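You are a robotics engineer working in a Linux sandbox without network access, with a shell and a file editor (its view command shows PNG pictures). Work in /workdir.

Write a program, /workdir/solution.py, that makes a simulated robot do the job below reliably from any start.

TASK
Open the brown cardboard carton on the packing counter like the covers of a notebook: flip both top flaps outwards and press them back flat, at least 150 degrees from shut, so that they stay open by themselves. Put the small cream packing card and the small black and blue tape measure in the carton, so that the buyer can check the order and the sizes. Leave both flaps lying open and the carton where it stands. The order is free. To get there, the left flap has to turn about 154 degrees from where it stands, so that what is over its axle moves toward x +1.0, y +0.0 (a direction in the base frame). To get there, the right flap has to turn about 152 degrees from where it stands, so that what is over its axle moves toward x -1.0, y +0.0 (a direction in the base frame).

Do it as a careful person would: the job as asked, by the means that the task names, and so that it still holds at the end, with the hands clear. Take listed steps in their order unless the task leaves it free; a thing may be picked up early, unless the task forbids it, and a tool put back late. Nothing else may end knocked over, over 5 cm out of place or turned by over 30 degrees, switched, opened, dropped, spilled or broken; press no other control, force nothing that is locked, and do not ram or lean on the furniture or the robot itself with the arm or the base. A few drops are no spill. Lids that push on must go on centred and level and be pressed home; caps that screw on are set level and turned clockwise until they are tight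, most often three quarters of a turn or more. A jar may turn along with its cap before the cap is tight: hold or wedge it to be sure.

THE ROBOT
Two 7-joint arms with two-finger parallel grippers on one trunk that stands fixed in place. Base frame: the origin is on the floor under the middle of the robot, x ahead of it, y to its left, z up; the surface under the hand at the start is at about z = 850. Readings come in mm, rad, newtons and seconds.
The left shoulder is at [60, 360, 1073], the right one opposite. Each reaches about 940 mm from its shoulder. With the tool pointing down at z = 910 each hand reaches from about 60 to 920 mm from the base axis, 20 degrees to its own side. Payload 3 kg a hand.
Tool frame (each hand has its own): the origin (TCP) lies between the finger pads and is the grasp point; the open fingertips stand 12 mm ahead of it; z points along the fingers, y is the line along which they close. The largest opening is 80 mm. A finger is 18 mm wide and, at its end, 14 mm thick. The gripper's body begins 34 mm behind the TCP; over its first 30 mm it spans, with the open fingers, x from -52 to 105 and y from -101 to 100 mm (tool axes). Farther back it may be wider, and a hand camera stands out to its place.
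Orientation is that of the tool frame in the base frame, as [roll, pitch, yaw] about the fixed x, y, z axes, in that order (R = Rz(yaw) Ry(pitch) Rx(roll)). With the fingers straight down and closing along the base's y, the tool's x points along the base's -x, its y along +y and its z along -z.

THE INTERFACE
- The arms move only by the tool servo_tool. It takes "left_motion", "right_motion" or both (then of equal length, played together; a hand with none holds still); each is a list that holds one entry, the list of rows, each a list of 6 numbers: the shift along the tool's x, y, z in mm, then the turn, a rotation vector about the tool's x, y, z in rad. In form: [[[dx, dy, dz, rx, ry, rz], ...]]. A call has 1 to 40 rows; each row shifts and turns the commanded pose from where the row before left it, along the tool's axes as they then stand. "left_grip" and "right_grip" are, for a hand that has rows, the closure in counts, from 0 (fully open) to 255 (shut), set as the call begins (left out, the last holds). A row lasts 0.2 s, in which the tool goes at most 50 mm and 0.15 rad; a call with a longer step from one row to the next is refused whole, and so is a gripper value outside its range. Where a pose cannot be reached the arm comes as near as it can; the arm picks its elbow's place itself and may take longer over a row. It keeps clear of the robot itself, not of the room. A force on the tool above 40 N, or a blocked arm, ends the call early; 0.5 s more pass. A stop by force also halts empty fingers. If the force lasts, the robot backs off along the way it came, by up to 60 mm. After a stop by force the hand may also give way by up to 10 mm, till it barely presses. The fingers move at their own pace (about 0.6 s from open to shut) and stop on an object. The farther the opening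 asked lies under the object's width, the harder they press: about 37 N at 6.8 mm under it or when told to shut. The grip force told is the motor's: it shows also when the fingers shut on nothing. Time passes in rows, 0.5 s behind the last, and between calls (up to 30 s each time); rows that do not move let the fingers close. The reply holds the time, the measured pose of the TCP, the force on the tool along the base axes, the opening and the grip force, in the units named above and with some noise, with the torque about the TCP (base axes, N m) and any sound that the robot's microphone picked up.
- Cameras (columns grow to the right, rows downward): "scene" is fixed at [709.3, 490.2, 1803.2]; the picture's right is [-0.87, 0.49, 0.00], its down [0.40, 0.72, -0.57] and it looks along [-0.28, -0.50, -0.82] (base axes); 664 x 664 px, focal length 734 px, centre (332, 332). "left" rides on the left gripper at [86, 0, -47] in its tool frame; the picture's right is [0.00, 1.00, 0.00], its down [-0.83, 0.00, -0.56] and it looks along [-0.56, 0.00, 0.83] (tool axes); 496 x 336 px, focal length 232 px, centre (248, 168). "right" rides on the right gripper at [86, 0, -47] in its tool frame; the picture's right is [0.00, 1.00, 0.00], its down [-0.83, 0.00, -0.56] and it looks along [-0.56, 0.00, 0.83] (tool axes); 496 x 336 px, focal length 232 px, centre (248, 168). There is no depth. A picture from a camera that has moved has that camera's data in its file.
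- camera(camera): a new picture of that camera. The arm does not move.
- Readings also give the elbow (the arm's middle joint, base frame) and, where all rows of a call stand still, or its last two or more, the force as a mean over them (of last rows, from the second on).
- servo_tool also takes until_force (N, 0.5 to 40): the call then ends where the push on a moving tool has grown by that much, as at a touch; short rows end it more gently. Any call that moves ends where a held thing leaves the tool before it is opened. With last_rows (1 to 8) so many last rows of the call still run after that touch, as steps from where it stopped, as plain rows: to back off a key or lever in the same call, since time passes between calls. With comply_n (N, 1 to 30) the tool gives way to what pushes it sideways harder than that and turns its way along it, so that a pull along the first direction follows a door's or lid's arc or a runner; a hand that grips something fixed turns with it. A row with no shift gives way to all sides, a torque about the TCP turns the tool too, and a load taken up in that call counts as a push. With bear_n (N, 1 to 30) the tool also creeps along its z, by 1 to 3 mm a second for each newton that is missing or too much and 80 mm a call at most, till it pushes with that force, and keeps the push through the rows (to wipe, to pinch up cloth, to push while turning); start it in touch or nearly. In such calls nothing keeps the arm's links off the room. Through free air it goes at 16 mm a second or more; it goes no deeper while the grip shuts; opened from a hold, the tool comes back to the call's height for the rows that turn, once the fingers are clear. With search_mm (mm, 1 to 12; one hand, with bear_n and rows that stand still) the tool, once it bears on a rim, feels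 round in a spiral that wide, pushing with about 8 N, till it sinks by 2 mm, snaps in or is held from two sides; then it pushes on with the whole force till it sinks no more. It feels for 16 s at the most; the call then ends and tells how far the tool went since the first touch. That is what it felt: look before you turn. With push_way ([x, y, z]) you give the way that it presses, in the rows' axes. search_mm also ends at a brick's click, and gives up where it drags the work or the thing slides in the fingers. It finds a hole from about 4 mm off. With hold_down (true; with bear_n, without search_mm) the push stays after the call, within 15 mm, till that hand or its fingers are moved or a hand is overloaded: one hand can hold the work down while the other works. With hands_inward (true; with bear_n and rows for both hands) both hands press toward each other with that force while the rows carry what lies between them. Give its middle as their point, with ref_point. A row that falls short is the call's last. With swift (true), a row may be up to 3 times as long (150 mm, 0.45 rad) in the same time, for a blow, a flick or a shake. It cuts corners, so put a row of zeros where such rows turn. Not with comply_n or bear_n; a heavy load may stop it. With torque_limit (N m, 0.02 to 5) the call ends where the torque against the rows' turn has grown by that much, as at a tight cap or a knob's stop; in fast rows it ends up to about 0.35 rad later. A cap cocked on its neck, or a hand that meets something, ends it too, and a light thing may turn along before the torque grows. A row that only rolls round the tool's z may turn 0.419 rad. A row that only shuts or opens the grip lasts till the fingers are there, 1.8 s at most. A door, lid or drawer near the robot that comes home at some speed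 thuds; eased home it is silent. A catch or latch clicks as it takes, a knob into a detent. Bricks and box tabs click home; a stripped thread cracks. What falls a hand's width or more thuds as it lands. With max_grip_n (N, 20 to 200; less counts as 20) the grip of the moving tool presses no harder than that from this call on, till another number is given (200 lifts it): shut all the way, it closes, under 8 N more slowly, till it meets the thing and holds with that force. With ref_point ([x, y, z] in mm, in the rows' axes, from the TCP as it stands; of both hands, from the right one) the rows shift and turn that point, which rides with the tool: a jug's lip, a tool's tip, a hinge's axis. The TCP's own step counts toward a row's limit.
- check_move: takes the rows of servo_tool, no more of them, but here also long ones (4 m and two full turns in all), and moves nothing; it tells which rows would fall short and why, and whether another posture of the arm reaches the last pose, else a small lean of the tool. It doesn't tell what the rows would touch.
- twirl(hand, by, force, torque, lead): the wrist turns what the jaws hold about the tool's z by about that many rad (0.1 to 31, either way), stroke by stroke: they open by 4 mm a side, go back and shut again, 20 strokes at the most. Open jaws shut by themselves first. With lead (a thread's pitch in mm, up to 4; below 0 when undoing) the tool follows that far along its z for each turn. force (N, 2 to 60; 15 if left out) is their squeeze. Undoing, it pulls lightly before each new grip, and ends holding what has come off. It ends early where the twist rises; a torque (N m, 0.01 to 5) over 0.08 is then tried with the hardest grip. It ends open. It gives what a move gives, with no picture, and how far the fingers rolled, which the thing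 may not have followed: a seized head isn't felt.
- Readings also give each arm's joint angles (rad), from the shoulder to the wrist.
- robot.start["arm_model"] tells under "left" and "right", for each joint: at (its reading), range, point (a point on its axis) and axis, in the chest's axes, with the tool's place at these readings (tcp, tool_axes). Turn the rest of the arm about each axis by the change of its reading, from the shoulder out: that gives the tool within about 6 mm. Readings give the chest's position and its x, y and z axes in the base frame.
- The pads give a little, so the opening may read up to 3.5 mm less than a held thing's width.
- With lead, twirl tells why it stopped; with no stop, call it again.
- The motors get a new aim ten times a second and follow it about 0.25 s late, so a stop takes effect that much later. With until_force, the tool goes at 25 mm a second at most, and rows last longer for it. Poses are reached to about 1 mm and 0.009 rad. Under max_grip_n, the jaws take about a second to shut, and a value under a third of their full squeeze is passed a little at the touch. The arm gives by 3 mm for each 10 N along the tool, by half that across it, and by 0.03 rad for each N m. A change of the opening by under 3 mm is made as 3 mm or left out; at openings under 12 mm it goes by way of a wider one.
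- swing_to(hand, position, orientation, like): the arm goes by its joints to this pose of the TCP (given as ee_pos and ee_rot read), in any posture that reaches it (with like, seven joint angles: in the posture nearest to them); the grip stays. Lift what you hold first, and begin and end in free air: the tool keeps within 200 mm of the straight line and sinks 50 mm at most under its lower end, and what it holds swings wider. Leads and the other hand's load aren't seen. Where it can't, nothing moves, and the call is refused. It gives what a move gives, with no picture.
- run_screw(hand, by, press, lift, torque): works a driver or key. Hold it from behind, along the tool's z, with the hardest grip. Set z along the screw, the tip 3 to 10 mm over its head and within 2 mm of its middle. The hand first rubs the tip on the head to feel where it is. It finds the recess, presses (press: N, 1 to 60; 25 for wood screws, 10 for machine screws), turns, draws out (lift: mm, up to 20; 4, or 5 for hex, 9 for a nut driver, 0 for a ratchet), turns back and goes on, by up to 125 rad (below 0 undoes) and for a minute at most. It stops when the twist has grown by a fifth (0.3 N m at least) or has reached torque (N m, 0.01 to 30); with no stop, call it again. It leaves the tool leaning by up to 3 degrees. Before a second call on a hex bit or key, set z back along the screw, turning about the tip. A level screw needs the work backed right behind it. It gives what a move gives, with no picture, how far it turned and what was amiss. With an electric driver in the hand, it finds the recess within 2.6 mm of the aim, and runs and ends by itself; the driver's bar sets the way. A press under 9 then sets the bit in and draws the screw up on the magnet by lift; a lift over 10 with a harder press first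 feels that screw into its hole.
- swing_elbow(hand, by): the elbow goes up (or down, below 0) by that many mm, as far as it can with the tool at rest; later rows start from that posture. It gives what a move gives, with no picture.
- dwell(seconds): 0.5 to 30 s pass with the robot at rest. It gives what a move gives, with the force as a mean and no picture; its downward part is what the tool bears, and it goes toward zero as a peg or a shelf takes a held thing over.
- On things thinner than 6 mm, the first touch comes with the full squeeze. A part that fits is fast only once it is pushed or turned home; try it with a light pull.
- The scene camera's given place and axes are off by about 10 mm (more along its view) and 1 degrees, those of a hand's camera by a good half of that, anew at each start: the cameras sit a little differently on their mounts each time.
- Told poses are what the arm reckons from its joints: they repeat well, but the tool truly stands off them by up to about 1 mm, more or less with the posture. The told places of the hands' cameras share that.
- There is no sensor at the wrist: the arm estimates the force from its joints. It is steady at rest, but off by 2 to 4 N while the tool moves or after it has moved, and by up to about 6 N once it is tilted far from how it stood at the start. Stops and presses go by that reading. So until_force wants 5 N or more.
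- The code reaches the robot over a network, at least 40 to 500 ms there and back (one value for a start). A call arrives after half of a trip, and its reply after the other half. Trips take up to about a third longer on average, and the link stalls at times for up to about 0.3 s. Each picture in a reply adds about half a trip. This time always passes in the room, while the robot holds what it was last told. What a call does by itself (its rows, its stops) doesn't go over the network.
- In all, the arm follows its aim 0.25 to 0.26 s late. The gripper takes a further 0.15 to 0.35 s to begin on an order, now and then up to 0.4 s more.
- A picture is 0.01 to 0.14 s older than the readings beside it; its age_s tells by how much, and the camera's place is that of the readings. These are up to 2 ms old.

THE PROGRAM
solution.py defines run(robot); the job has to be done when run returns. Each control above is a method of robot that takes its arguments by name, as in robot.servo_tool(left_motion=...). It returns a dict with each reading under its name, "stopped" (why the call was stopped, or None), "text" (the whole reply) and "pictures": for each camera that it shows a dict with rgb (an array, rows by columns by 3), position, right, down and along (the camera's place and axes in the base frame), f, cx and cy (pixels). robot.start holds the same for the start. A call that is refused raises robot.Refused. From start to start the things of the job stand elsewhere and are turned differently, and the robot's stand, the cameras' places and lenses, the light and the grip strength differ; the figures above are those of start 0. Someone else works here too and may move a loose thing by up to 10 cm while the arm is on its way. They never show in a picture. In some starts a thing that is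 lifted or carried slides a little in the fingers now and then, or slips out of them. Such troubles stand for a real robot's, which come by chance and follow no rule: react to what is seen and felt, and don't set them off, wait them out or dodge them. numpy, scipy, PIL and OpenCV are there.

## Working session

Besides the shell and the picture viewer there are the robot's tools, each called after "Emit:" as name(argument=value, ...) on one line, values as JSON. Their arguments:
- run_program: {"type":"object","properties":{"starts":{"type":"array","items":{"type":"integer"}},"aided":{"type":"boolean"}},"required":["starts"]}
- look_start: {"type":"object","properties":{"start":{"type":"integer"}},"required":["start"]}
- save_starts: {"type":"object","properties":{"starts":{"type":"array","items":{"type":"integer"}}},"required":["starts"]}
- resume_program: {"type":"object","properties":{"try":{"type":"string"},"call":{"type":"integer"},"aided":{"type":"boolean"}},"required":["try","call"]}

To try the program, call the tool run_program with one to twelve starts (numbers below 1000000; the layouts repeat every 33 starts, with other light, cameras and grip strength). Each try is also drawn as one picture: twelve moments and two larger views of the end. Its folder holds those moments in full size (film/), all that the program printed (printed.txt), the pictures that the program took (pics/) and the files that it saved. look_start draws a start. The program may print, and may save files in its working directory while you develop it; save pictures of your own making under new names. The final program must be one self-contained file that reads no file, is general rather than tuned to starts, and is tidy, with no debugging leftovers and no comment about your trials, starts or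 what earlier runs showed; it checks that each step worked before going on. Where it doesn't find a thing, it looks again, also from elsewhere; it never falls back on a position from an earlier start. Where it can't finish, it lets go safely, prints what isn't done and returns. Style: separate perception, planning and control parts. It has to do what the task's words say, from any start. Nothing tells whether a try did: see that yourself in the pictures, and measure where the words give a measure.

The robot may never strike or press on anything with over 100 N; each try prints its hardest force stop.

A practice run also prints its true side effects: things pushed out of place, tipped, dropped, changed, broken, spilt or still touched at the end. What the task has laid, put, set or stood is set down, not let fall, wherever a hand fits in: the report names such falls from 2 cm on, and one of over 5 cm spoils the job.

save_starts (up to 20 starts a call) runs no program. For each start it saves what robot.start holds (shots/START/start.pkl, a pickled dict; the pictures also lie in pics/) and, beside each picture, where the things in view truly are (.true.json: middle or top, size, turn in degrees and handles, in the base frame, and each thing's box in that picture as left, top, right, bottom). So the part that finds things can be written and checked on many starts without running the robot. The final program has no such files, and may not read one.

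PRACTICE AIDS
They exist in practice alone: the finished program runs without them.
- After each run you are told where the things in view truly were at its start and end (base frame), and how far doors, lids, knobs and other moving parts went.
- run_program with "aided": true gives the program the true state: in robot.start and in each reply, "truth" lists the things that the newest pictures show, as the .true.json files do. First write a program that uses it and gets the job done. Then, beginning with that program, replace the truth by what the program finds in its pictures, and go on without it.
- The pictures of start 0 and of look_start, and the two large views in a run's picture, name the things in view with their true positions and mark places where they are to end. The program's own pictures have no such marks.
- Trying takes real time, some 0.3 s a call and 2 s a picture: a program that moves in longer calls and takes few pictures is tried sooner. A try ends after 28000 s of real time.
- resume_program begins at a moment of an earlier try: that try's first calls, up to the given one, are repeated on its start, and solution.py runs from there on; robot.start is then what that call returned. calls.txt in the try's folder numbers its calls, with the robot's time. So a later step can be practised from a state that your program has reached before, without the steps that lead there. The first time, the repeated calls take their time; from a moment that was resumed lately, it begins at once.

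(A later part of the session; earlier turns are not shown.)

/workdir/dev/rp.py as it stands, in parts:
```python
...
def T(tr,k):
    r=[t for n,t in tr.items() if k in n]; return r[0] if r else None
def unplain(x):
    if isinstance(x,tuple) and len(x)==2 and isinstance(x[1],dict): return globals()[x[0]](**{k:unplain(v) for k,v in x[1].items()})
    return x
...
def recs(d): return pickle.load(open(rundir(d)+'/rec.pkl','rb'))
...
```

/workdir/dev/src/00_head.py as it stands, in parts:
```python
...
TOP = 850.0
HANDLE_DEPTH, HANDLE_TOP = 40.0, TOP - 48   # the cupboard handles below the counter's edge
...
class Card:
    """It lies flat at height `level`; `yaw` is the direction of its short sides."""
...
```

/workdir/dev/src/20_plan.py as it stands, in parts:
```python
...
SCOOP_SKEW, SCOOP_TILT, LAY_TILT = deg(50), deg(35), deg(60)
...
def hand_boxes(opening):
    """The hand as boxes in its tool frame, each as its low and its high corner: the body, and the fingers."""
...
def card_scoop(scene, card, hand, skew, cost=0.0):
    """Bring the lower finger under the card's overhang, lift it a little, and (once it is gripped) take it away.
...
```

Emit:
run_program(starts=[0,2,8,19,23,29], aided=true)

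```text
start 0: the program ran to its end; ended at 105 s after 109 calls; force stops 0; side effects: none; picture: runs/017_start0/film.png
truly, at the start (base frame, mm): left flap middle [582.0, 100.0, 952.0], turned to 10.8 degrees (shut 0.0, open 170.0); right flap middle [458.0, 100.0, 954.0], turned to 12.9 degrees (shut 0.0, open 170.0); packing card middle [410.0, -320.0, 850.0], turned -90.0 degrees; unsealed red-marked Brivenn t-shirt carton middle [520.0, 100.0, 895.0], turned -180.0 degrees; tape measure middle [413.0, 384.0, 883.0], turned -16.0 degrees; rubber stamp middle [580.0, -230.0, 889.0], turned -90.0 degrees; lid middle [800.0, 200.0, 1060.0], turned -90.0 degrees; bagged t-shirt middle [518.0, 98.0, 917.0]; ink pad middle [760.0, -220.0, 858.0], turned -90.0 degrees
truly, at the end (base frame, mm): left flap middle [697.0, 100.0, 954.0], turned to 166.7 degrees (shut 0.0, open 170.0); right flap middle [462.0, 100.0, 941.0], turned to -0.0 degrees (shut 0.0, open 170.0); packing card middle [410.0, -320.0, 850.0], turned -90.0 degrees; unsealed red-marked Brivenn t-shirt carton middle [522.0, 100.0, 895.0], turned 180.0 degrees; tape measure middle [580.0, 206.0, 961.0], turned 0.0 degrees; rubber stamp middle [580.0, -230.0, 889.0], turned -90.0 degrees
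truly, parts that move: left flap turns from 0 (shut) to 170 (open) degrees: 10.8 at the start, 10.8 to 166.7 on the way, 166.7 at the end; right flap turns from 0 (shut) to 170 (open) degrees: 12.9 at the start, 0 to 12.9 on the way, -0 at the end; cash box key turns from 0 (shut) to 90 (open) degrees: 0 at the start, 0 to 0 on the way, 0 at the end; cash box lid turns from 0 (shut) to 105 (open) degrees: -0 at the start, -0 to -0 on the way, -0 at the end; top packing counter drawer slides from 0 (shut) to 488 (open) mm: 0 at the start, 0 to 0 on the way, 0 at the end
open the near flap: there is no room for the hand, or no arm reaches
open the near flap: there is no room for the hand, or no arm reaches
open the near flap: there is no room for the hand, or no arm reaches
open the near flap: there is no room for the hand, or no arm reaches
open the near flap: there is no room for the hand, or no arm reaches
put the card in: the card is not in sight, or the carton is not open
put the card in: the card is not in sight, or the carton is not open
put the card in: the card is not in sight, or the carton is not open
put the card in: the card is not in sight, or the carton is not open
put the card in: the card is not in sight, or the carton is not open
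Not done: open the near flap, put the card in

start 2: the program ran to its end; ended at 94 s after 109 calls; force stops 0; side effects: none; picture: runs/017_start2/film.png
truly, at the start (base frame, mm): left flap middle [582.0, 50.0, 952.0], turned to 10.8 degrees (shut 0.0, open 170.0); right flap middle [458.0, 50.0, 954.0], turned to 12.9 degrees (shut 0.0, open 170.0); packing card middle [410.0, -370.0, 850.0], turned -90.0 degrees; unsealed red-marked Brivenn t-shirt carton middle [520.0, 50.0, 895.0], turned -180.0 degrees; tape measure middle [469.0, 274.0, 883.0], turned 171.0 degrees; rubber stamp middle [580.0, -280.0, 889.0], turned -90.0 degrees; ink pad middle [760.0, -270.0, 858.0], turned -90.0 degrees; lid middle [800.0, 150.0, 1060.0], turned -90.0 degrees; bagged t-shirt middle [518.0, 48.0, 917.0]; tape dispenser middle [810.0, -70.0, 886.0], turned -90.0 degrees; bagged t-shirt middle [519.0, 51.0, 892.0]; bagged t-shirt middle [520.0, 53.0, 867.0]; cash box lid middle [741.0, -510.0, 913.0], turned to -0.0 degrees (shut 0.0, open 105.0)
truly, at the end (base frame, mm): left flap middle [697.0, 51.0, 955.0], turned to 165.8 degrees (shut 0.0, open 170.0); right flap middle [462.0, 51.0, 941.0], turned to -0.0 degrees (shut 0.0, open 170.0); packing card middle [410.0, -370.0, 850.0], turned -90.0 degrees; unsealed red-marked Brivenn t-shirt carton middle [523.0, 51.0, 895.0], turned 180.0 degrees; tape measure middle [579.0, 158.0, 961.0], turned 179.0 degrees; rubber stamp middle [580.0, -280.0, 889.0], turned -90.0 degrees
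truly, parts that move: left flap turns from 0 (shut) to 170 (open) degrees: 10.8 at the start, 10.8 to 165.8 on the way, 165.8 at the end; right flap turns from 0 (shut) to 170 (open) degrees: 12.9 at the start, -0 to 12.9 on the way, -0 at the end; cash box lid turns from 0 (shut) to 105 (open) degrees: -0 at the start, -0 to -0 on the way, -0 at the end; cash box key turns from 0 (shut) to 90 (open) degrees: 0 at the start, 0 to 0 on the way, 0 at the end; top packing counter drawer slides from 0 (shut) to 488 (open) mm: 0 at the start, 0 to 0 on the way, 0 at the end
open the near flap: there is no room for the hand, or no arm reaches
open the near flap: there is no room for the hand, or no arm reaches
open the near flap: there is no room for the hand, or no arm reaches
open the near flap: there is no room for the hand, or no arm reaches
open the near flap: there is no room for the hand, or no arm reaches
put the card in: the card is not in sight, or the carton is not open
put the card in: the card is not in sight, or the carton is not open
put the card in: the card is not in sight, or the carton is not open
put the card in: the card is not in sight, or the carton is not open
put the card in: the card is not in sight, or the carton is not open
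Not done: open the near flap, put the card in

start 8: the program ran to its end; ended at 151 s after 105 calls; force stops 0; side effects: none; picture: runs/017_start8/film.png
truly, at the start (base frame, mm): left flap middle [492.0, 30.0, 952.0], turned to 10.8 degrees (shut 0.0, open 170.0); right flap middle [406.0, 119.0, 954.0], turned to 12.9 degrees (shut 0.0, open 170.0); packing card middle [360.0, -370.0, 850.0], turned -90.0 degrees; unsealed red-marked Brivenn t-shirt carton middle [449.0, 74.0, 895.0], turned 134.0 degrees; tape measure middle [640.0, 385.0, 883.0], turned -116.0 degrees; lid middle [750.0, 150.0, 1060.0], turned -90.0 degrees; bagged t-shirt middle [446.0, 74.0, 917.0]; bagged t-shirt middle [449.0, 75.0, 892.0]; bagged t-shirt middle [451.0, 76.0, 867.0]; rubber stamp middle [530.0, -280.0, 889.0], turned -90.0 degrees; water bottle middle [750.0, 150.0, 956.0], turned -90.0 degrees; ink pad middle [710.0, -270.0, 858.0], turned -90.0 degrees; tumbler middle [750.0, 270.0, 896.0], turned -90.0 degrees; tape dispenser middle [760.0, -70.0, 886.0], turned -90.0 degrees
truly, at the end (base frame, mm): left flap middle [571.0, -54.0, 955.0], turned to 165.3 degrees (shut 0.0, open 170.0); right flap middle [331.0, 199.0, 955.0], turned to 165.3 degrees (shut 0.0, open 170.0); packing card middle [256.0, -253.0, 850.0], turned -90.0 degrees; unsealed red-marked Brivenn t-shirt carton middle [451.0, 73.0, 895.0], turned 133.0 degrees; tape measure middle [554.0, 88.0, 961.0], turned -137.0 degrees
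truly, parts that move: left flap turns from 0 (shut) to 170 (open) degrees: 10.8 at the start, 10.1 to 165.3 on the way, 165.3 at the end; right flap turns from 0 (shut) to 170 (open) degrees: 12.9 at the start, -0 to 165.3 on the way, 165.3 at the end; cash box key turns from 0 (shut) to 90 (open) degrees: 0 at the start, 0 to 0 on the way, 0 at the end; cash box lid turns from 0 (shut) to 105 (open) degrees: -0 at the start, -0 to -0 on the way, -0 at the end; top packing counter drawer slides from 0 (shut) to 488 (open) mm: 0 at the start, 0 to 0 on the way, 0 at the end; iron heat dial turns from 0 (shut) to 270 (open) degrees: 0 at the start, 0 to 0 on the way, 0 at the end
put the card in: there is no room for the hand, or no arm reaches
put the card in: there is no room for the hand, or no arm reaches
put the card in: there is no room for the hand, or no arm reaches
put the card in: there is no room for the hand, or no arm reaches
put the card in: there is no room for the hand, or no arm reaches
Not done: put the card in

start 19: the program ran to its end; ended at 133 s after 113 calls; force stops 0; side effects: none; picture: runs/017_start19/film.png
truly, at the start (base frame, mm): left flap middle [754.0, 123.0, 952.0], turned to 10.8 degrees (shut 0.0, open 170.0); right flap middle [633.0, 95.0, 954.0], turned to 12.9 degrees (shut 0.0, open 170.0); packing card middle [560.0, -320.0, 850.0], turned -90.0 degrees; unsealed red-marked Brivenn t-shirt carton middle [694.0, 109.0, 895.0], turned -167.0 degrees; tape measure middle [519.0, 441.0, 883.0], turned -16.0 degrees; bagged t-shirt middle [693.0, 107.0, 917.0]; bagged t-shirt middle [693.0, 109.0, 892.0]; bagged t-shirt middle [694.0, 112.0, 867.0]
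truly, at the end (base frame, mm): left flap middle [868.0, 149.0, 956.0], turned to 165.0 degrees (shut 0.0, open 170.0); right flap middle [639.0, 96.0, 941.0], turned to -0.0 degrees (shut 0.0, open 170.0); packing card middle [560.0, -320.0, 850.0], turned -90.0 degrees; unsealed red-marked Brivenn t-shirt carton middle [698.0, 109.0, 895.0], turned -167.0 degrees; tape measure middle [732.0, 222.0, 961.0], turned 13.0 degrees
truly, parts that move: left flap turns from 0 (shut) to 170 (open) degrees: 10.8 at the start, 10.5 to 165 on the way, 165 at the end; right flap turns from 0 (shut) to 170 (open) degrees: 12.9 at the start, -0 to 12.9 on the way, -0 at the end; top packing counter drawer slides from 0 (shut) to 488 (open) mm: 0 at the start, 0 to 0 on the way, 0 at the end
open the near flap: there is no room for the hand, or no arm reaches
open the near flap: there is no room for the hand, or no arm reaches
open the near flap: there is no room for the hand, or no arm reaches
open the near flap: there is no room for the hand, or no arm reaches
open the near flap: there is no room for the hand, or no arm reaches
put the card in: the card is not in sight, or the carton is not open
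put the card in: the card is not in sight, or the carton is not open
put the card in: the card is not in sight, or the carton is not open
put the card in: the card is not in sight, or the carton is not open
put the card in: the card is not in sight, or the carton is not open
Not done: open the near flap, put the card in

start 23: the program ran to its end; ended at 108 s after 106 calls; force stops 0; side effects: none; picture: runs/017_start23/film.png
truly, at the start (base frame, mm): left flap middle [727.0, -15.0, 952.0], turned to 10.8 degrees (shut 0.0, open 170.0); right flap middle [669.0, 95.0, 954.0], turned to 12.9 degrees (shut 0.0, open 170.0); packing card middle [610.0, -420.0, 850.0], turned -90.0 degrees; unsealed red-marked Brivenn t-shirt carton middle [698.0, 40.0, 895.0], turned 118.0 degrees; tape measure middle [807.0, 304.0, 883.0], turned -58.0 degrees; bagged t-shirt middle [695.0, 41.0, 917.0]; bagged t-shirt middle [698.0, 41.0, 892.0]; bagged t-shirt middle [701.0, 41.0, 867.0]
truly, at the end (base frame, mm): left flap middle [780.0, -116.0, 954.0], turned to 167.0 degrees (shut 0.0, open 170.0); right flap middle [670.0, 93.0, 941.0], turned to -0.0 degrees (shut 0.0, open 170.0); packing card middle [610.0, -420.0, 850.0], turned -90.0 degrees; unsealed red-marked Brivenn t-shirt carton middle [699.0, 39.0, 895.0], turned 118.0 degrees; tape measure middle [651.0, -51.0, 961.0], turned -152.0 degrees
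truly, parts that move: left flap turns from 0 (shut) to 170 (open) degrees: 10.8 at the start, 10.8 to 167 on the way, 167 at the end; right flap turns from 0 (shut) to 170 (open) degrees: 12.9 at the start, -0 to 12.9 on the way, -0 at the end; top packing counter drawer slides from 0 (shut) to 488 (open) mm: 0 at the start, 0 to 0 on the way, 0 at the end
stand back: the left hand fell short
stand back: the left hand fell short
stand back: the left hand fell short
open the near flap: there is no room for the hand, or no arm reaches
open the near flap: there is no room for the hand, or no arm reaches
open the near flap: there is no room for the hand, or no arm reaches
open the near flap: there is no room for the hand, or no arm reaches
open the near flap: there is no room for the hand, or no arm reaches
put the card in: the card is not in sight, or the carton is not open
put the card in: the card is not in sight, or the carton is not open
put the card in: the card is not in sight, or the carton is not open
put the card in: the card is not in sight, or the carton is not open
put the card in: the card is not in sight, or the carton is not open
Not done: open the near flap, put the card in

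start 29: the program ran to its end; ended at 252 s after 156 calls; force stops 0; side effects: none; picture: runs/017_start29/film.png
truly, at the start (base frame, mm): left flap middle [510.0, 8.0, 952.0], turned to 10.8 degrees (shut 0.0, open 170.0); right flap middle [387.0, 22.0, 954.0], turned to 12.9 degrees (shut 0.0, open 170.0); packing card middle [360.0, -370.0, 850.0], turned -90.0 degrees; unsealed red-marked Brivenn t-shirt carton middle [449.0, 15.0, 895.0], turned 173.0 degrees; tape measure middle [650.0, 270.0, 883.0], turned 29.0 degrees; lid middle [750.0, 150.0, 1060.0], turned -90.0 degrees; water bottle middle [750.0, 150.0, 956.0], turned -90.0 degrees; rubber stamp middle [530.0, -280.0, 889.0], turned -90.0 degrees; tumbler middle [750.0, 270.0, 896.0], turned -90.0 degrees; bagged t-shirt middle [447.0, 13.0, 917.0]; pen pot middle [760.0, 410.0, 899.0], turned -90.0 degrees; bagged t-shirt middle [448.0, 16.0, 892.0]; ink pad middle [710.0, -270.0, 858.0], turned -90.0 degrees
truly, at the end (base frame, mm): left flap middle [623.0, -4.0, 955.0], turned to 165.6 degrees (shut 0.0, open 170.0); right flap middle [276.0, 35.0, 953.0], turned to 167.6 degrees (shut 0.0, open 170.0); packing card middle [255.0, -472.0, 850.0], turned -89.0 degrees; unsealed red-marked Brivenn t-shirt carton middle [450.0, 16.0, 895.0], turned 174.0 degrees; tape measure middle [404.0, 105.0, 945.0], turned 80.0 degrees; rubber stamp middle [530.0, -280.0, 889.0], turned -90.0 degrees
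truly, parts that move: left flap turns from 0 (shut) to 170 (open) degrees: 10.8 at the start, 1 to 165.6 on the way, 165.6 at the end; right flap turns from 0 (shut) to 170 (open) degrees: 12.9 at the start, 12.9 to 167.6 on the way, 167.6 at the end; cash box key turns from 0 (shut) to 90 (open) degrees: 0 at the start, 0 to 0 on the way, 0 at the end; cash box lid turns from 0 (shut) to 105 (open) degrees: -0 at the start, -0 to -0 on the way, -0 at the end; top packing counter drawer slides from 0 (shut) to 488 (open) mm: 0 at the start, 0 to 0 on the way, 0 at the end
put the tape measure in: stopped in row 6 (left hand): the held thing left the tool; the commanded pose is now the measured one
put the card in: there is no room for the hand, or no arm reaches
put the card in: stopped in row 14 (right hand): the force on the tool changed by as much as was asked; the commanded pose now lies on the row's line, as far along as the tool got
put the card in: there is no room for the hand, or no arm reaches
put the card in: there is no room for the hand, or no arm reaches
put the card in: there is no room for the hand, or no arm reaches
Not done: put the card in
```

```bash
cd /workdir; sed -n '/put_tape/,$p' runs/017_start0/log.txt | cut -c1-200 | head -32; echo ......; sed -n '/put_tape/,$p' runs/017_start29/log.txt | cut -c1-200 | head -120
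```

```text
put_tape
    plan left [390.1 393.4 972.5] z [0.33, -0.1, -0.94] cost 50 room 15 open 54 0.5s
      #32  59.9 l 18 [389.2 394.  972.4] F [-0.7, 1.8, -0.2] w 54.0 q [-0.5 -0.7  0.5  3.   0.8  0.6 -1. ] ez 1359.0 
    [7] find_tape 1 [414.6 386.5 883.5] 166 True err [1.6 2.5 0.5 1.6] 0.0s
    plan left [389.7 392.9 983.5] z [0.33, -0.09, -0.94] cost 71 room 14 open 54 0.5s
      #35  61.5 l 1 [391.1 392.2 983.6] F [0.1, 0.5, -0.2] w 54.0 q [-0.5 -0.8  0.5  3.   0.8  0.6 -0.9] ez 1351.2 
      #36  65.2 l 5 [413.4 387.7 913. ] F [-0.3, 1.7, 0.5] w 54.0 q [-0.4 -0.3  0.5  3.   1.1  0.2 -1.1] ez 1394.9 
      #37  66.9 l 3 [413.5 387.8 913.2] F [0.3, 2.1, 3.6] w 31.7 q [-0.4 -0.3  0.5  3.   1.1  0.2 -1.1] ez 1394.9 
      #38  68.8 l 6 [390.6 392.7 982.6] F [0.5, 1.3, -2.8] w 31.7 q [-0.5 -0.8  0.5  3.   0.8  0.6 -0.9] ez 1351.2 
    plan left [ 580.5  204.7 1037. ] z [0.34, -0.0, -0.94] cost 93 room 40 open 54 0.4s
      #40  73.3 l 18 [ 580.5  204.2 1037.6] F [-0.5, 1.4, -2.1] w 31.7 q [-1.  -0.4  1.3  2.4  0.5  0.6 -0.1] ez 1369.9 
      #41  74.4 l 2 [ 581.   205.3 1010. ] F [0.6, 0.9, -1.6] w 31.7 q [-1.1 -0.4  1.4  2.4  0.5  0.5 -0.1] ez 1370.9 
      #42  77.8 l 13 [580.3 205.  991.5] F [-0.6, 0.3, -1.4] w 31.7 q [-1.2 -0.4  1.5  2.4  0.5  0.5 -0. ] ez 1370.1 stopped in row 13 (left hand): the force on the tool changed by as much as was aske
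      #43  79.4 l 3 [580.4 205.3 990.4] F [0.1, 0.4, -0.4] w 53.8 q [-1.2 -0.4  1.6  2.4  0.5  0.5 -0. ] ez 1370.0 
      #44  81.1 l 5 [ 555.8  205.2 1058.6] F [-0.5, 1.5, -0.5] w 53.8 q [-0.9 -0.5  1.2  2.4  0.6  0.7 -0.1] ez 1367.2 
      #46  85.0 l 15 [ 439.9  398.6 1293.3] F [0.0, 1.1, 0.0] w 53.8 q [-0.6 -0.5  0.3  1.9  0.2  1.8 -1.2] ez 1388.0 
      #47  86.9 l 3 [ 440.   398.5 1293.3] F [-0.2, 0.9, -0.1] w 0.0 q [-0.6 -0.5  0.3  1.9  0.2  1.8 -1.2] ez 1388.0 
take_stock
    [8] find_carton 2 [524.5 100.7  -0.  166.1   0.8] err [ 2.5  0.7 -0. ] true 166.7 -0.0 0.1s
    [9] find_tape 2 [583.1 208.5 962.5] 174 True err [ 3.1  2.5  1.5 -6.2] 0.0s
    [10] find_card 2 [ 410.  -319.8  850.5] -0  err [ 0.   0.2  0.5 -0.1] 0.0s
open_flap -1
      check left hand would fall short: row 5 (row 5: the arm is stretched; short by 7.0 mm and 0.017 rad; another posture of the arm reaches the last pose)
      check left hand would fall short: row 5, 6, 7, 8, 9, 10, 11, 12, 13, 14, 15, 16, 17, 18, 19, 20, 21, 22, 23, 24, 25, 26, 27 (row 5: joint 1, 7 at its end (1
      check left hand would fall short: row 5 (row 5: the arm is stretched; short by 25.0 mm and 0.07 rad; another posture of the arm reaches the last pose)
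      check left hand would fall short: row 5, 6, 7, 8, 9, 10, 11, 12, 13, 14, 15, 16, 17, 18, 19, 20, 21, 22, 23, 24, 25, 26, 27 (row 5: joint 1, 7 at its end (1
      check right hand would fall short: row 5, 6 (row 5: the arm is stretched; short by 68.0 mm and 0.262 rad; another posture of the arm reaches the last pose)
      check right hand would fall short: row 4, 5, 6, 7, 8, 9, 10, 11, 12, 13, 14, 15, 16, 17, 18, 19, 20, 21, 22, 23, 24, 25, 26, 27 (row 4: joint 7 at its end (
      check right hand would fall short: row 5, 6 (row 5: the arm is stretched; short by 47.0 mm and 0.209 rad; another posture of the arm reaches the last pose)
      check right hand would fall short: row 5, 6, 7, 8, 9, 10, 11, 12, 13, 14, 15, 16, 17, 18, 19, 20, 21, 22, 23, 24, 25, 26, 27 (row 5: joint 7 at its end (1 i
  SETBACK there is no room for the hand, or no arm reaches
take_stock
......
put_tape
    plan left [649.2 271.3 983. ] z [-0.0, -0.0, -1.0] cost 27 room 14 open 54 0.6s
      #32  55.0 l 21 [650.4 270.9 983. ] F [-0.5, 0.1, -0.2] w 54.3 q [ 0.   0.2  0.1  2.  -0.   0.9  0.6] ez 1360.1 
    [7] find_tape 1 [651.6 269.8 883.5] 29 True err [ 1.6 -0.2  0.5 -0.3] 0.1s
    plan left [651.6 269.8 977. ] z [-0.0, -0.0, -1.0] cost 14 room 9 open 54 0.6s
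      #35  56.8 l 1 [651.3 270.2 976.4] F [-0.5, 0.1, 1.1] w 54.3 q [ 0.   0.3  0.1  2.  -0.   0.9  0.7] ez 1358.9 
      #36  60.4 l 5 [651.7 270.2 901.8] F [0.5, -0.4, -0.3] w 54.3 q [ 0.   0.4  0.1  2.  -0.1  0.7  0.7] ez 1337.1 
      #37  62.1 l 3 [651.7 270.2 901.9] F [0.8, -0.4, -0.5] w 31.8 q [ 0.   0.4  0.1  2.  -0.1  0.7  0.7] ez 1337.1 
      #38  64.3 l 6 [651.8 269.5 977.5] F [1.5, 0.4, -0.2] w 0.0 q [ 0.   0.3  0.1  2.  -0.   0.9  0.7] ez 1357.8 stopped in row 6 (left hand): the held thing left the tool; the commanded pose is now 
      #39  66.2 l 3 [651.8 269.5 977.5] F [1.7, 0.3, -0.2] w 54.0 q [ 0.   0.3  0.1  2.  -0.   0.9  0.7] ez 1357.8 
  SETBACK stopped in row 6 (left hand): the held thing left the tool; the commanded pose is now the measured one
      #40  68.2 l 7 [ 651.7  269.8 1057.8] F [0.7, -0.3, -1.2] w 54.0 q [ 0.   0.2  0.1  1.9 -0.   1.1  0.7] ez 1371.1 
      #42  72.9 l 19 [ 362.7  311.2 1293.6] F [0.8, -0.3, 0.1] w 54.0 q [ 0.2 -0.7 -0.   2.1  0.   1.8 -0.8] ez 1368.9 
      #43  75.0 l 3 [ 362.8  311.  1293.9] F [1.0, 0.1, 0.1] w 0.0 q [ 0.2 -0.7 -0.   2.1  0.   1.8 -0.8] ez 1370.0 
take_stock
    [8] find_carton 2 [446.6  14.9  -6.7   0.1 166.2] err [-1.4 -0.1  0.3] true 1.1 166.3 0.1s
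    [9] find_tape 2 [616.6 298.4 883.5] 60 True err [-9.4  0.4 17.5  9.5] 0.3s
    [10] find_card 2 [ 360.3 -371.1  850.5] -0  err [ 0.3 -1.1  0.5 -0. ] 0.0s
put_tape
    plan left [616.6 298.4 966. ] z [-0.0, 0.0, -1.0] cost 108 room 18 open 80 0.6s
      #47  81.2 l 18 [618.6 298.3 968. ] F [0.2, -0.9, -0.2] w 80.1 q [ 0.1  0.2 -0.   2.1 -0.   0.8 -0.4] ez 1371.1 
    [11] find_tape 1 [623.7 300.3 866. ] 315 False err [-2.3  2.3  0.  85.5] 0.1s
    plan left [623.7 300.3 942. ] z [-0.0, 0.0, -1.0] cost 22 room 19 open 80 0.4s
      #50  83.7 l 6 [623.5 300.7 941.4] F [-0.1, 0.8, 0.0] w 80.1 q [ 0.1  0.2  0.   2.1 -0.   0.8 -0.7] ez 1363.0 
    [12] find_tape 1 [626.  298.2 866. ] 55 False err [0.  0.2 0.  4.8] 0.2s
    plan left [626.  298.2 942. ] z [-0.0, 0.0, -1.0] cost 60 room 17 open 80 0.4s
      #53  85.5 l 2 [625.5 298.3 942.3] F [0.3, 0.6, 0.2] w 80.1 q [ 0.1  0.2 -0.   2.1  0.   0.8 -0.5] ez 1361.8 
      #54  89.1 l 6 [626.4 297.9 866.6] F [0.2, 0.3, 1.1] w 80.1 q [ 0.1  0.4  0.   2.1  0.   0.6 -0.5] ez 1338.0 
      #55  90.8 l 3 [626.4 297.7 867.6] F [-0.4, 0.0, 2.2] w 72.0 q [ 0.1  0.4 -0.   2.2 -0.   0.6 -0.5] ez 1337.9 
      #56  92.7 l 6 [626.4 298.7 941.8] F [0.2, 0.0, -4.3] w 72.0 q [ 0.1  0.2  0.   2.1  0.   0.8 -0.5] ez 1362.0 
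    plan left [400.7 104.8 991. ] z [0.0, 0.0, -1.0] cost 112 room 35 open 80 0.4s
      #58  96.6 l 15 [399.6 105.6 990. ] F [-0.1, -0.5, -2.1] w 71.7 q [ 0.3 -0.3  0.3  2.6  0.1  0.8  0.4] ez 1399.0 
      #59  97.7 l 2 [400.7 105.5 964.5] F [0.0, 0.8, -2.4] w 71.7 q [ 0.3 -0.2  0.3  2.6  0.1  0.7  0.5] ez 1398.1 
      #60 100.9 l 13 [401.3 105.  946.9] F [-0.3, -0.1, 0.4] w 71.7 q [ 0.3 -0.2  0.3  2.6  0.1  0.7  0.5] ez 1397.9 stopped in row 13 (left hand): the force on the tool changed by as much as was aske
      #61 102.6 l 3 [401.5 105.2 945.9] F [-0.9, -0.1, 0.3] w 80.1 q [ 0.3 -0.2  0.3  2.6  0.1  0.7  0.5] ez 1398.2 
      #62 104.3 l 5 [ 400.4  105.  1016. ] F [-0.6, -0.6, -1.4] w 80.1 q [ 0.3 -0.3  0.3  2.5  0.1  0.9  0.4] ez 1398.1 
      #64 108.3 l 16 [ 362.4  310.6 1295. ] F [1.0, 1.3, -1.5] w 80.1 q [ 0.4 -0.7 -0.2  2.1 -0.   1.8 -0.7] ez 1366.0 
      #65 110.2 l 3 [ 362.4  310.6 1295.1] F [1.9, 0.9, -0.7] w 0.0 q [ 0.4 -0.7 -0.2  2.1 -0.   1.8 -0.7] ez 1366.0 
take_stock
    [13] find_carton 2 [446.3  15.2  -6.7   0.1 166.4] err [-1.7  0.2  0.3] true 1.0 166.4 0.1s
    [14] find_tape 2 [402.9 106.3 945. ] 84 False err [-0.1  1.3  0.   3.7] 0.0s
    [15] find_card 2 [ 360.1 -370.7  850.5] 0  err [ 0.1 -0.7  0.5  0. ] 0.0s
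open_flap 1
    plan right [ 419.5  -57.2 1063.4] z [0.5, -0.06, -0.87] cost 119 room 13 open 0 0.4s
      #69 117.9 r 27 [ 419.   -57.1 1063.7] F [0.8, -0.5, -0.5] w 0.0 q [ 0.9 -0.3 -0.1  2.6 -0.7  0.7 -1.7] ez 1398.0 
    [16] find_carton 1 [446.7  15.9  -6.8   2.5 166.4] err [-1.3  0.9  0.2] true 1.0 166.4 0.1s
    plan right [ 419.8  -56.4 1063.4] z [0.5, -0.06, -0.87] cost 119 room 13 open 0 0.4s
      #72 119.3 r 1 [ 419.5  -56.5 1063.5] F [0.1, -1.0, -0.1] w 0.0 q [ 0.9 -0.3 -0.1  2.6 -0.7  0.7 -1.7] ez 1397.9 
      #73 120.6 r 3 [420.2 -56.1 978.8] F [0.8, -0.8, 0.8] w 0.0 q [ 0.8 -0.2 -0.1  2.6 -0.9  0.5 -1.5] ez 1398.0 
      #74 122.9 r 8 [419.  -56.4 943.5] F [1.2, -1.3, 1.6] w 0.0 q [ 0.8 -0.1 -0.1  2.6 -1.   0.5 -1.4] ez 1395.0 
      #75 124.4 r 4 [435.  -58.5 943.6] F [-2.0, -1.0, 1.1] w 0.0 q [ 0.8 -0.1 -0.1  2.6 -1.   0.4 -1.4] ez 1392.9 
      #76 129.1 r 20 [603.3 -79.1 992.8] F [1.4, -1.5, 0.3] w 0.0 q [ 0.7  0.2 -0.2  2.2 -1.4  0.4 -1.3] ez 1373.1 
      #77 130.8 r 5 [614.4 -78.6 972.1] F [0.7, -0.5, -0.1] w 0.0 q [ 0.7  0.2 -0.3  2.2 -1.4  0.4 -1.3] ez 1364.2 
      #78 132.1 r 3 [ 615.2  -80.5 1062.6] F [1.2, -0.8, -1.2] w 0.0 q [ 0.7  0.1 -0.2  2.2 -1.1  0.5 -1.6] ez 1384.1 
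      #80 138.4 r 27 [ 363.3 -280.  1293.7] F [0.0, -0.6, -0.4] w 0.0 q [ 0.5 -0.7 -0.2  2.1 -0.   1.8 -0.6] ez 1369.0 
take_stock
    [17] find_carton 2 [449.1  15.1  -6.2 164.5 167.6] err [-0.9 -0.9 -0.2] true 165.6 167.6 0.1s
    [18] find_tape 2 [403.4 106.6 945. ] 83 False err [-0.6  1.6  0.   3.2] 0.1s
    [19] find_card 2 [ 360.2 -370.9  850.5] -0  err [ 0.2 -0.9  0.5 -0.2] 0.0s
put_card
    plan right [ 219.7 -475.9  945.8] z [0.53, 0.77, -0.37] cost 45 room 1 open 80 4.3s
    plan right [ 382.4 -370.9  979.4] z [-0.5, 0.0, -0.87] cost 0 room 19 open 80 0.5s
      #85 147.7 r 21 [ 381.1 -372.2  980.1] F [-0.1, 1.5, 0.4] w 79.8 q [ 0.2 -0.2 -0.2  2.5 -0.1  1.4  0. ] ez 1398.9 
    [20] find_card 1 [ 360.3 -370.   850.5] -0  err [ 0.3  0.   0.5 -0. ] 0.0s
    plan right [ 382.5 -370.   979.4] z [-0.5, 0.0, -0.87] cost 0 room 19 open 80 0.3s
      #88 149.1 r 1 [ 382.9 -369.7  979.4] F [-0.5, 1.1, 0.6] w 79.8 q [ 0.2 -0.2 -0.2  2.5 -0.1  1.4  0. ] ez 1399.0 
      #89 150.5 r 4 [ 382.  -369.9  884.2] F [-0.6, 1.9, 0.4] w 79.8 q [ 0.2 -0.  -0.2  2.6 -0.   1.1 -0. ] ez 1390.0 
      #90 151.8 r 3 [ 382.6 -369.4  869.2] F [-0.7, 0.2, 1.2] w 79.8 q [ 0.2  0.  -0.2  2.6 -0.   1.  -0. ] ez 1386.8 
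      #91 153.8 r 6 [ 382.9 -369.5  865.5] F [-2.3, 1.1, 6.9] w 79.8 q [ 0.2  0.  -0.2  2.6 -0.   1.  -0. ] ez 1386.0 
      #92 158.1 r 18 [ 275.6 -461.4  865.2] F [2.2, 2.8, 6.5] w 79.5 q [ 0.  -0.2 -0.4  2.9 -0.3  1.  -0.1] ez 1397.9 
      #93 160.0 r 6 [ 275.1 -460.7  978.5] F [-0.6, 1.4, 0.5] w 79.8 q [-0.  -0.5 -0.3  2.8 -0.3  1.4 -0.1] ez 1383.9 
    [21] find_card 1 [ 270.9 -446.3  850.5] -1  err [-0.1 -0.3  0.5  0.5] 0.0s
    plan right [ 293.1 -446.5  979.4] z [-0.5, 0.0, -0.87] cost 0 room 19 open 80 0.4s
      #96 161.4 r 1 [ 293.  -446.1  978.5] F [-0.2, -0.2, -0.5] w 79.8 q [ 0.  -0.5 -0.3  2.8 -0.2  1.4 -0.1] ez 1388.9 
    [22] find_card 1 [ 270.9 -446.7  850.5] -0  err [-0.1 -0.7  0.5  0.5] 0.0s
    plan right [ 293.1 -446.8  979.4] z [-0.5, 0.0, -0.87] cost 0 room 18 open 80 0.3s
      #99 162.7 r 1 [ 293.4 -447.5  979.9] F [0.0, 0.5, 0.3] w 79.8 q [ 0.  -0.5 -0.3  2.8 -0.2  1.4 -0.1] ez 1388.1 
      #100 164.2 r 4 [ 293.3 -445.7  884.6] F [-0.3, 0.7, 0.6] w 79.8 q [ 0.  -0.2 -0.3  2.8 -0.2  1.  -0.1] ez 1399.1 
      #101 165.7 r 4 [ 293.6 -447.2  869.3] F [0.6, -0.4, -0.2] w 79.8 q [ 0.  -0.2 -0.3  2.9 -0.2  1.  -0.1] ez 1398.1 
      #102 167.6 r 6 [ 293.9 -447.3  865.5] F [0.2, 0.6, 6.6] w 79.8 q [ 0.  -0.2 -0.3  2.9 -0.2  1.  -0.1] ez 1398.2 
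      #103 168.8 r 3 [ 276.6 -460.6  865.6] F [2.1, 3.7, 8.7] w 79.8 q [-0.  -0.2 -0.3  2.9 -0.3  1.  -0.1] ez 1398.0 
      #104 170.7 r 6 [ 273.  -461.6  977.1] F [-1.0, 1.2, 0.2] w 79.8 q [-0.  -0.6 -0.3  2.8 -0.3  1.4 -0.1] ez 1383.8 
    [23] find_card 1 [ 255.3 -458.7  850.5] -1  err [ 0.3 -0.7  0.5  0.4] 0.0s
  SETBACK there is no room for the hand, or no arm reaches
      #106 172.9 r 6 [ 283.7 -461.2 1054.4] F [-0.1, 0.5, -0.5] w 79.8 q [-0.  -0.6 -0.2  2.7 -0.2  1.6 -0.1] ez 1375.9 
      #108 177.5 r 19 [ 366.5 -282.  1294.3] F [1.0, 0.2, 0.1] w 79.8 q [ 0.3 -0.7 -0.1  2.1  0.   1.8 -0.7] ez 1372.1 
      #109 179.6 r 3 [ 366.3 -282.3 1294.3] F [0.9, -0.1, 0.2] w 0.0 q [ 0.3 -0.7 -0.1  2.1  0.   1.8 -0.7] ez 1372.0 
take_stock
    [24] find_carton 2 [449.   15.1  -6.2 164.7 167.6] err [-1.  -0.9 -0.2] true 165.6 167.6 0.1s
    [25] find_tape 2 [403.5 106.3 945. ] 85 False err [-0.5  1.3  0.   5. ] 0.1s
    [26] find_card 2 [ 253.9 -459.3  850.5] 0  err [-1.1 -1.3  0.5  1.1] 0.0s
put_card
    plan right [ 219.7 -489.3  945.8] z [0.53, 0.77, -0.37] cost 8 room 1 open 80 3.9s
    plan right [ 276.1 -459.2  979.4] z [-0.5, -0.0, -0.87] cost 0 room 22 open 80 0.2s
      #114 188.3 r 21 [ 276.2 -459.1  979.1] F [0.5, 2.4, 0.1] w 79.5 q [-0.  -0.5 -0.3  2.8 -0.3  1.4 -0.1] ez 1384.9 
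    [27] find_card 1 [ 255.6 -458.3  850.5] -0  err [ 0.6 -0.3  0.5  0.7] 0.0s
    plan right [ 277.8 -458.4  979.4] z [-0.5, 0.0, -0.87] cost 0 room 21 open 80 0.3s
      #117 189.7 r 1 [ 278.4 -459.1  979.3] F [0.2, 1.6, 0.3] w 79.5 q [-0.  -0.5 -0.3  2.8 -0.3  1.4 -0.1] ez 1384.1 
      #118 191.2 r 4 [ 277.4 -457.1  884.9] F [-0.1, 1.1, 0.3] w 79.5 q [-0.  -0.3 -0.3  2.9 -0.3  1.  -0.1] ez 1398.1 
      #119 192.7 r 4 [ 277.9 -458.3  869.5] F [-0.6, 1.3, -0.1] w 79.5 q [-0.  -0.2 -0.3  2.9 -0.3  1.  -0.1] ez 1398.0 
      #120 194.6 r 6 [ 278.3 -458.4  865.4] F [-2.4, 0.6, 7.5] w 79.5 q [-0.  -0.2 -0.3  2.9 -0.3  1.  -0.1] ez 1398.0 
      #121 195.8 r 3 [ 275.7 -473.9  865.5] F [-0.3, 3.5, 6.4] w 79.5 q [-0.  -0.2 -0.4  2.9 -0.3  1.  -0.1] ez 1398.1 
      #122 197.7 r 6 [ 274.9 -474.9  977.4] F [-0.2, 1.6, -0.6] w 79.5 q [-0.1 -0.5 -0.3  2.8 -0.3  1.4 -0.2] ez 1386.1 
    [28] find_card 1 [ 252.9 -473.2  850.5] -0  err [-0.1 -0.2  0.5  0.5] 0.0s
    plan right [ 219.3 -487.9  945.8] z [0.53, 0.76, -0.37] cost 0 room 2 open 80 0.4s
      #125 202.9 r 18 [ 219.6 -487.9  946.3] F [2.5, -1.8, -0.2] w 79.5 q [-0.4 -0.6 -1.1  3.   0.4  1.3 -0.4] ez 1356.0 
      #126 208.1 r 14 [ 245.8 -488.   867.5] F [1.1, -1.4, -0.2] w 79.5 q [ 0.4 -0.4 -1.8  2.9  0.6  1.1 -0.6] ez 1358.8 stopped in row 14 (right hand): the force on the tool changed by as much as was
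  SETBACK stopped in row 14 (right hand): the force on the tool changed by as much as was asked; the commanded pose now lies on the row's line, as far along as the tool got
      #127 210.1 r 7 [ 234.9 -503.6  934.6] F [2.1, -2.0, -0.4] w 79.5 q [-0.2 -0.5 -1.2  2.9  0.5  1.3 -0.5] ez 1369.0 
      #129 217.0 r 30 [ 363.6 -281.1 1295.3] F [0.6, -0.1, 0.3] w 79.5 q [ 0.3 -0.7 -0.1  2.1  0.   1.8 -0.7] ez 1371.1 
      #130 218.9 r 3 [ 363.5 -281.2 1295.3] F [0.5, -0.1, 0.3] w 0.0 q [ 0.3 -0.7 -0.1  2.1  0.   1.8 -0.7] ez 1371.1 
take_stock
    [29] find_carton 2 [449.1  15.   -6.2 164.6 167.7] err [-0.9 -1.  -0.2] true 165.6 167.6 0.1s
    [30] find_tape 2 [403.6 106.1 945. ] 85 False err [-0.4  1.1  0.   4.8] 0.1s
    [31] find_card 2 [ 260.  -472.3  850.5] 3  err [-0.  -1.3  0.5  0.1] 0.0s
put_card
    plan right [ 219.7 -487.3  945.8] z [0.53, 0.77, -0.37] cost 15 room 1 open 80 4.4s
    plan right [ 282.2 -471.1  979.4] z [-0.5, -0.03, -0.87] cost 0 room 14 open 80 0.2s
      #135 227.4 r 17 [ 282.1 -471.9  979.6] F [-0.8, -0.2, 0.3] w 80.1 q [-0.1 -0.5 -0.3  2.8 -0.3  1.4 -0.2] ez 1387.0 
    [32] find_card 1 [ 260.9 -471.7  850.5] 4  err [ 0.9 -0.7  0.5  0.6] 0.0s
```

```bash
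cd /workdir; sed -n '/put_card/,$p' runs/017_start8/log.txt | cut -c1-200 | grep -v '  #' | head -20; grep -B3 -A12 'stand back\|put_tape' runs/017_start23/log.txt | cut -c1-200| sed -n '12,40p';  grep -A14 'w 54\|w 53' runs/017_start23/log.txt | tail -16 | cut -c1-200; cat > dev/t4.py <<'E'
exec(open('/workdir/dev/rp.py').read())
for d in ('017_start8','017_start29','017_start0'):
    R=recs(d); sc=unplain([r for r in R if r['fn']=='find_card'][-1]['args'][0])
    for skew in (-SCOOP_SKEW,SCOOP_SKEW):
        goal=Card(sc.edge+7,-250 if skew<0 else -470,0.,TOP); p=card_scoop(sc,goal,'right',skew)
        body,f=hand_boxes(80); out=[]
        for b in body:
            c=np.array(list(itertools.product(*b.T))); m=[]
            for pose in p.path:
                x,_,z=(pose.position+c@pose.axes.T).T
                m.append((np.maximum(sc.edge-x,z-TOP).min(),np.maximum(sc.edge-HANDLE_DEPTH-x,z-HANDLE_TOP).min()))
            out.append(np.min(m,0))
        print(d,np.degrees(skew),'%.1f'%sc.edge,'%.1f'%p.room,np.array(out).T.round().tolist())
E
python3 dev/t4.py
```

```text
put_card
    plan right [ 219.6 -234.7  945.8] z [0.53, -0.77, -0.37] cost 60 room 1 open 80 3.8s
    plan right [ 379.3 -369.6  978.4] z [-0.26, -0.0, -0.97] cost 16 room 38 open 80 0.5s
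    [15] find_card 1 [ 360.1 -369.9  850.5] 0  err [0.1 0.1 0.5 0. ] 0.0s
    plan right [ 378.5 -369.9  978.4] z [-0.26, -0.0, -0.97] cost 16 room 38 open 80 0.3s
    [16] find_card 1 [ 270.3 -267.8  850.5] 2  err [-0.7  0.2  0.5  0.2] 0.0s
    plan right [ 288.7 -267.1  978.4] z [-0.26, -0.01, -0.97] cost 16 room 38 open 80 0.3s
    [17] find_card 1 [ 270.5 -267.7  850.5] 2  err [-0.5  0.3  0.5  0.2] 0.0s
    plan right [ 288.9 -267.   978.4] z [-0.26, -0.01, -0.97] cost 16 room 38 open 80 0.2s
    [18] find_card 1 [ 255.9 -252.7  850.5] 0  err [-0.1  0.3  0.5  0.2] 0.0s
  SETBACK there is no room for the hand, or no arm reaches
take_stock
    [19] find_carton 2 [450.4  72.2 -46.5 164.9 164.7] err [-0.6 -0.8  0.5] true 165.3 165.3 0.0s
    [20] find_tape 2 [544.4 100.  962.5] 86 True err [-9.6 12.   1.5 42.8] 0.2s
    [21] find_card 2 [ 256.3 -253.   850.5] 0  err [0.3 0.  0.5 0.2] 0.1s
put_card
    plan right [ 219.6 -238.   945.8] z [0.53, -0.77, -0.37] cost 0 room 1 open 80 3.4s
  SETBACK there is no room for the hand, or no arm reaches
take_stock
    [22] find_carton 2 [450.3  72.1 -46.5 164.8 164.7] err [-0.7 -0.9  0.5] true 165.3 165.3 0.1s
      #51  72.3 l 6 [807.1 302.5 970.8] F [1.0, 1.3, -5.1] w 32.0 q [ 0.7  1.1 -1.2  1.2  1.   1.4  1.9] ez 1185.9 
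      check left hand would fall short: row 5, 6, 7, 8 (row 5: joint 7 at its end (1 is at the shoulder); short by 34.0 mm and 0.0 rad; another posture of the arm
      check left hand would fall short: row 2, 3, 4, 5, 6, 7, 8 (row 2: joint 7 at its end (1 is at the shoulder); short by 84.0 mm and 1.292 rad; another posture
    plan left [ 651.1  -50.1 1020. ] z [0.0, 0.0, -1.0] cost 173 room 29 open 54 2.3s
      #55  77.7 l 19 [ 650.3  -50.3 1020.2] F [0.7, 1.0, -2.6] w 32.0 q [ 1.3  0.9 -1.1  1.3  0.8  1.4  0.7] ez 1244.9 
      #62  87.9 l 4 [ 650.4  -50.1 1200.4] F [0.1, -0.1, -0.9] w 53.9 q [ 1.   0.8 -1.   0.7  0.7  1.8  0.9] ez 1249.0 
      #63  91.0 l 0 [ 533.2  336.7 1300.4] F [-0.1, 1.2, -1.9] w 53.9 q [ 1.1 -0.5 -0.8  1.8 -0.3  1.6 -0.6] ez 1382.9 
      #64  93.3 l 3 [ 533.2  336.3 1300.6] F [-0.4, 1.1, -1.7] w 0.0 q [ 1.1 -0.5 -0.8  1.8 -0.3  1.6 -0.6] ez 1382.9 
take_stock
    [8] find_carton 2 [699.9  37.  -62.3 166.7   0.9] err [ 0.9 -2.  -0.3] true 167.0 -0.0 0.1s
    [9] find_tape 2 [651.6 -52.2 962.5] 27 True err [ 0.6 -1.2  1.5 -0.9] 0.0s
    [10] find_card 2 [ 610.2 -420.8  850.5] 0  err [ 0.2 -0.8  0.5  0.2] 0.0s
open_flap -1
      check right hand would fall short: row 3, 4, 5, 6, 7, 8, 9, 10, 11, 12, 13, 14, 15, 16, 17, 18, 19, 20, 21, 22, 23, 24, 25, 26, 27 (row 3: the arm is stretc
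      check right hand would fall short: row 3, 4, 5, 6, 7, 8, 9, 10, 11, 12, 13, 14, 15, 16, 17, 18, 19, 20, 21, 22, 23, 24, 25, 26, 27 (row 3: the arm is stretc
      check left hand would fall short: row 4, 5, 6, 7, 8, 9, 10, 11, 12, 13, 14, 15, 16, 17, 18, 19, 20, 21 (row 4: the arm is stretched; short by 83.0 mm and 0.
      check left hand would fall short: row 4, 5, 6, 7, 8, 9, 10, 11, 12, 13, 14, 15, 16, 17, 18, 19, 20, 21, 22, 23, 24, 25, 26, 27 (row 4: joint 7 at its end (1
  SETBACK there is no room for the hand, or no arm reaches
take_stock
    [11] find_carton 2 [699.9  37.  -62.3 166.7   0.9] err [ 0.9 -2.  -0.3] true 167.0 -0.0 0.1s
    [12] find_tape 2 [651.8 -52.2 962.5] 27 True err [ 0.8 -1.2  1.5 -0.6] 0.0s
017_start8 -50.0 246.0 1.2 [[50.0, 36.0, 1.0, 48.0, 77.0, 11.0, 38.0, 69.0], [20.0, 27.0, 48.0, 89.0, 104.0, 7.0, 46.0, 56.0]]
017_start8 50.0 246.0 1.2 [[50.0, 36.0, 1.0, 48.0, 77.0, 31.0, 38.0, 69.0], [20.0, 27.0, 48.0, 89.0, 104.0, 79.0, 46.0, 56.0]]
017_start29 -50.0 246.1 -6.2 [[50.0, 36.0, 1.0, 48.0, 77.0, 11.0, 38.0, 69.0], [20.0, 27.0, 48.0, 89.0, 104.0, 7.0, 46.0, 56.0]]
017_start29 50.0 246.1 1.2 [[50.0, 36.0, 1.0, 48.0, 77.0, 31.0, 38.0, 69.0], [20.0, 27.0, 48.0, 89.0, 104.0, 79.0, 46.0, 56.0]]
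017_start0 -50.0 296.8 1.2 [[50.0, 36.0, 1.0, 48.0, 77.0, 11.0, 38.0, 69.0], [20.0, 27.0, 48.0, 89.0, 104.0, 7.0, 46.0, 56.0]]
017_start0 50.0 296.8 1.2 [[50.0, 36.0, 1.0, 48.0, 77.0, 31.0, 38.0, 69.0], [20.0, 27.0, 48.0, 89.0, 104.0, 79.0, 46.0, 56.0]]
```

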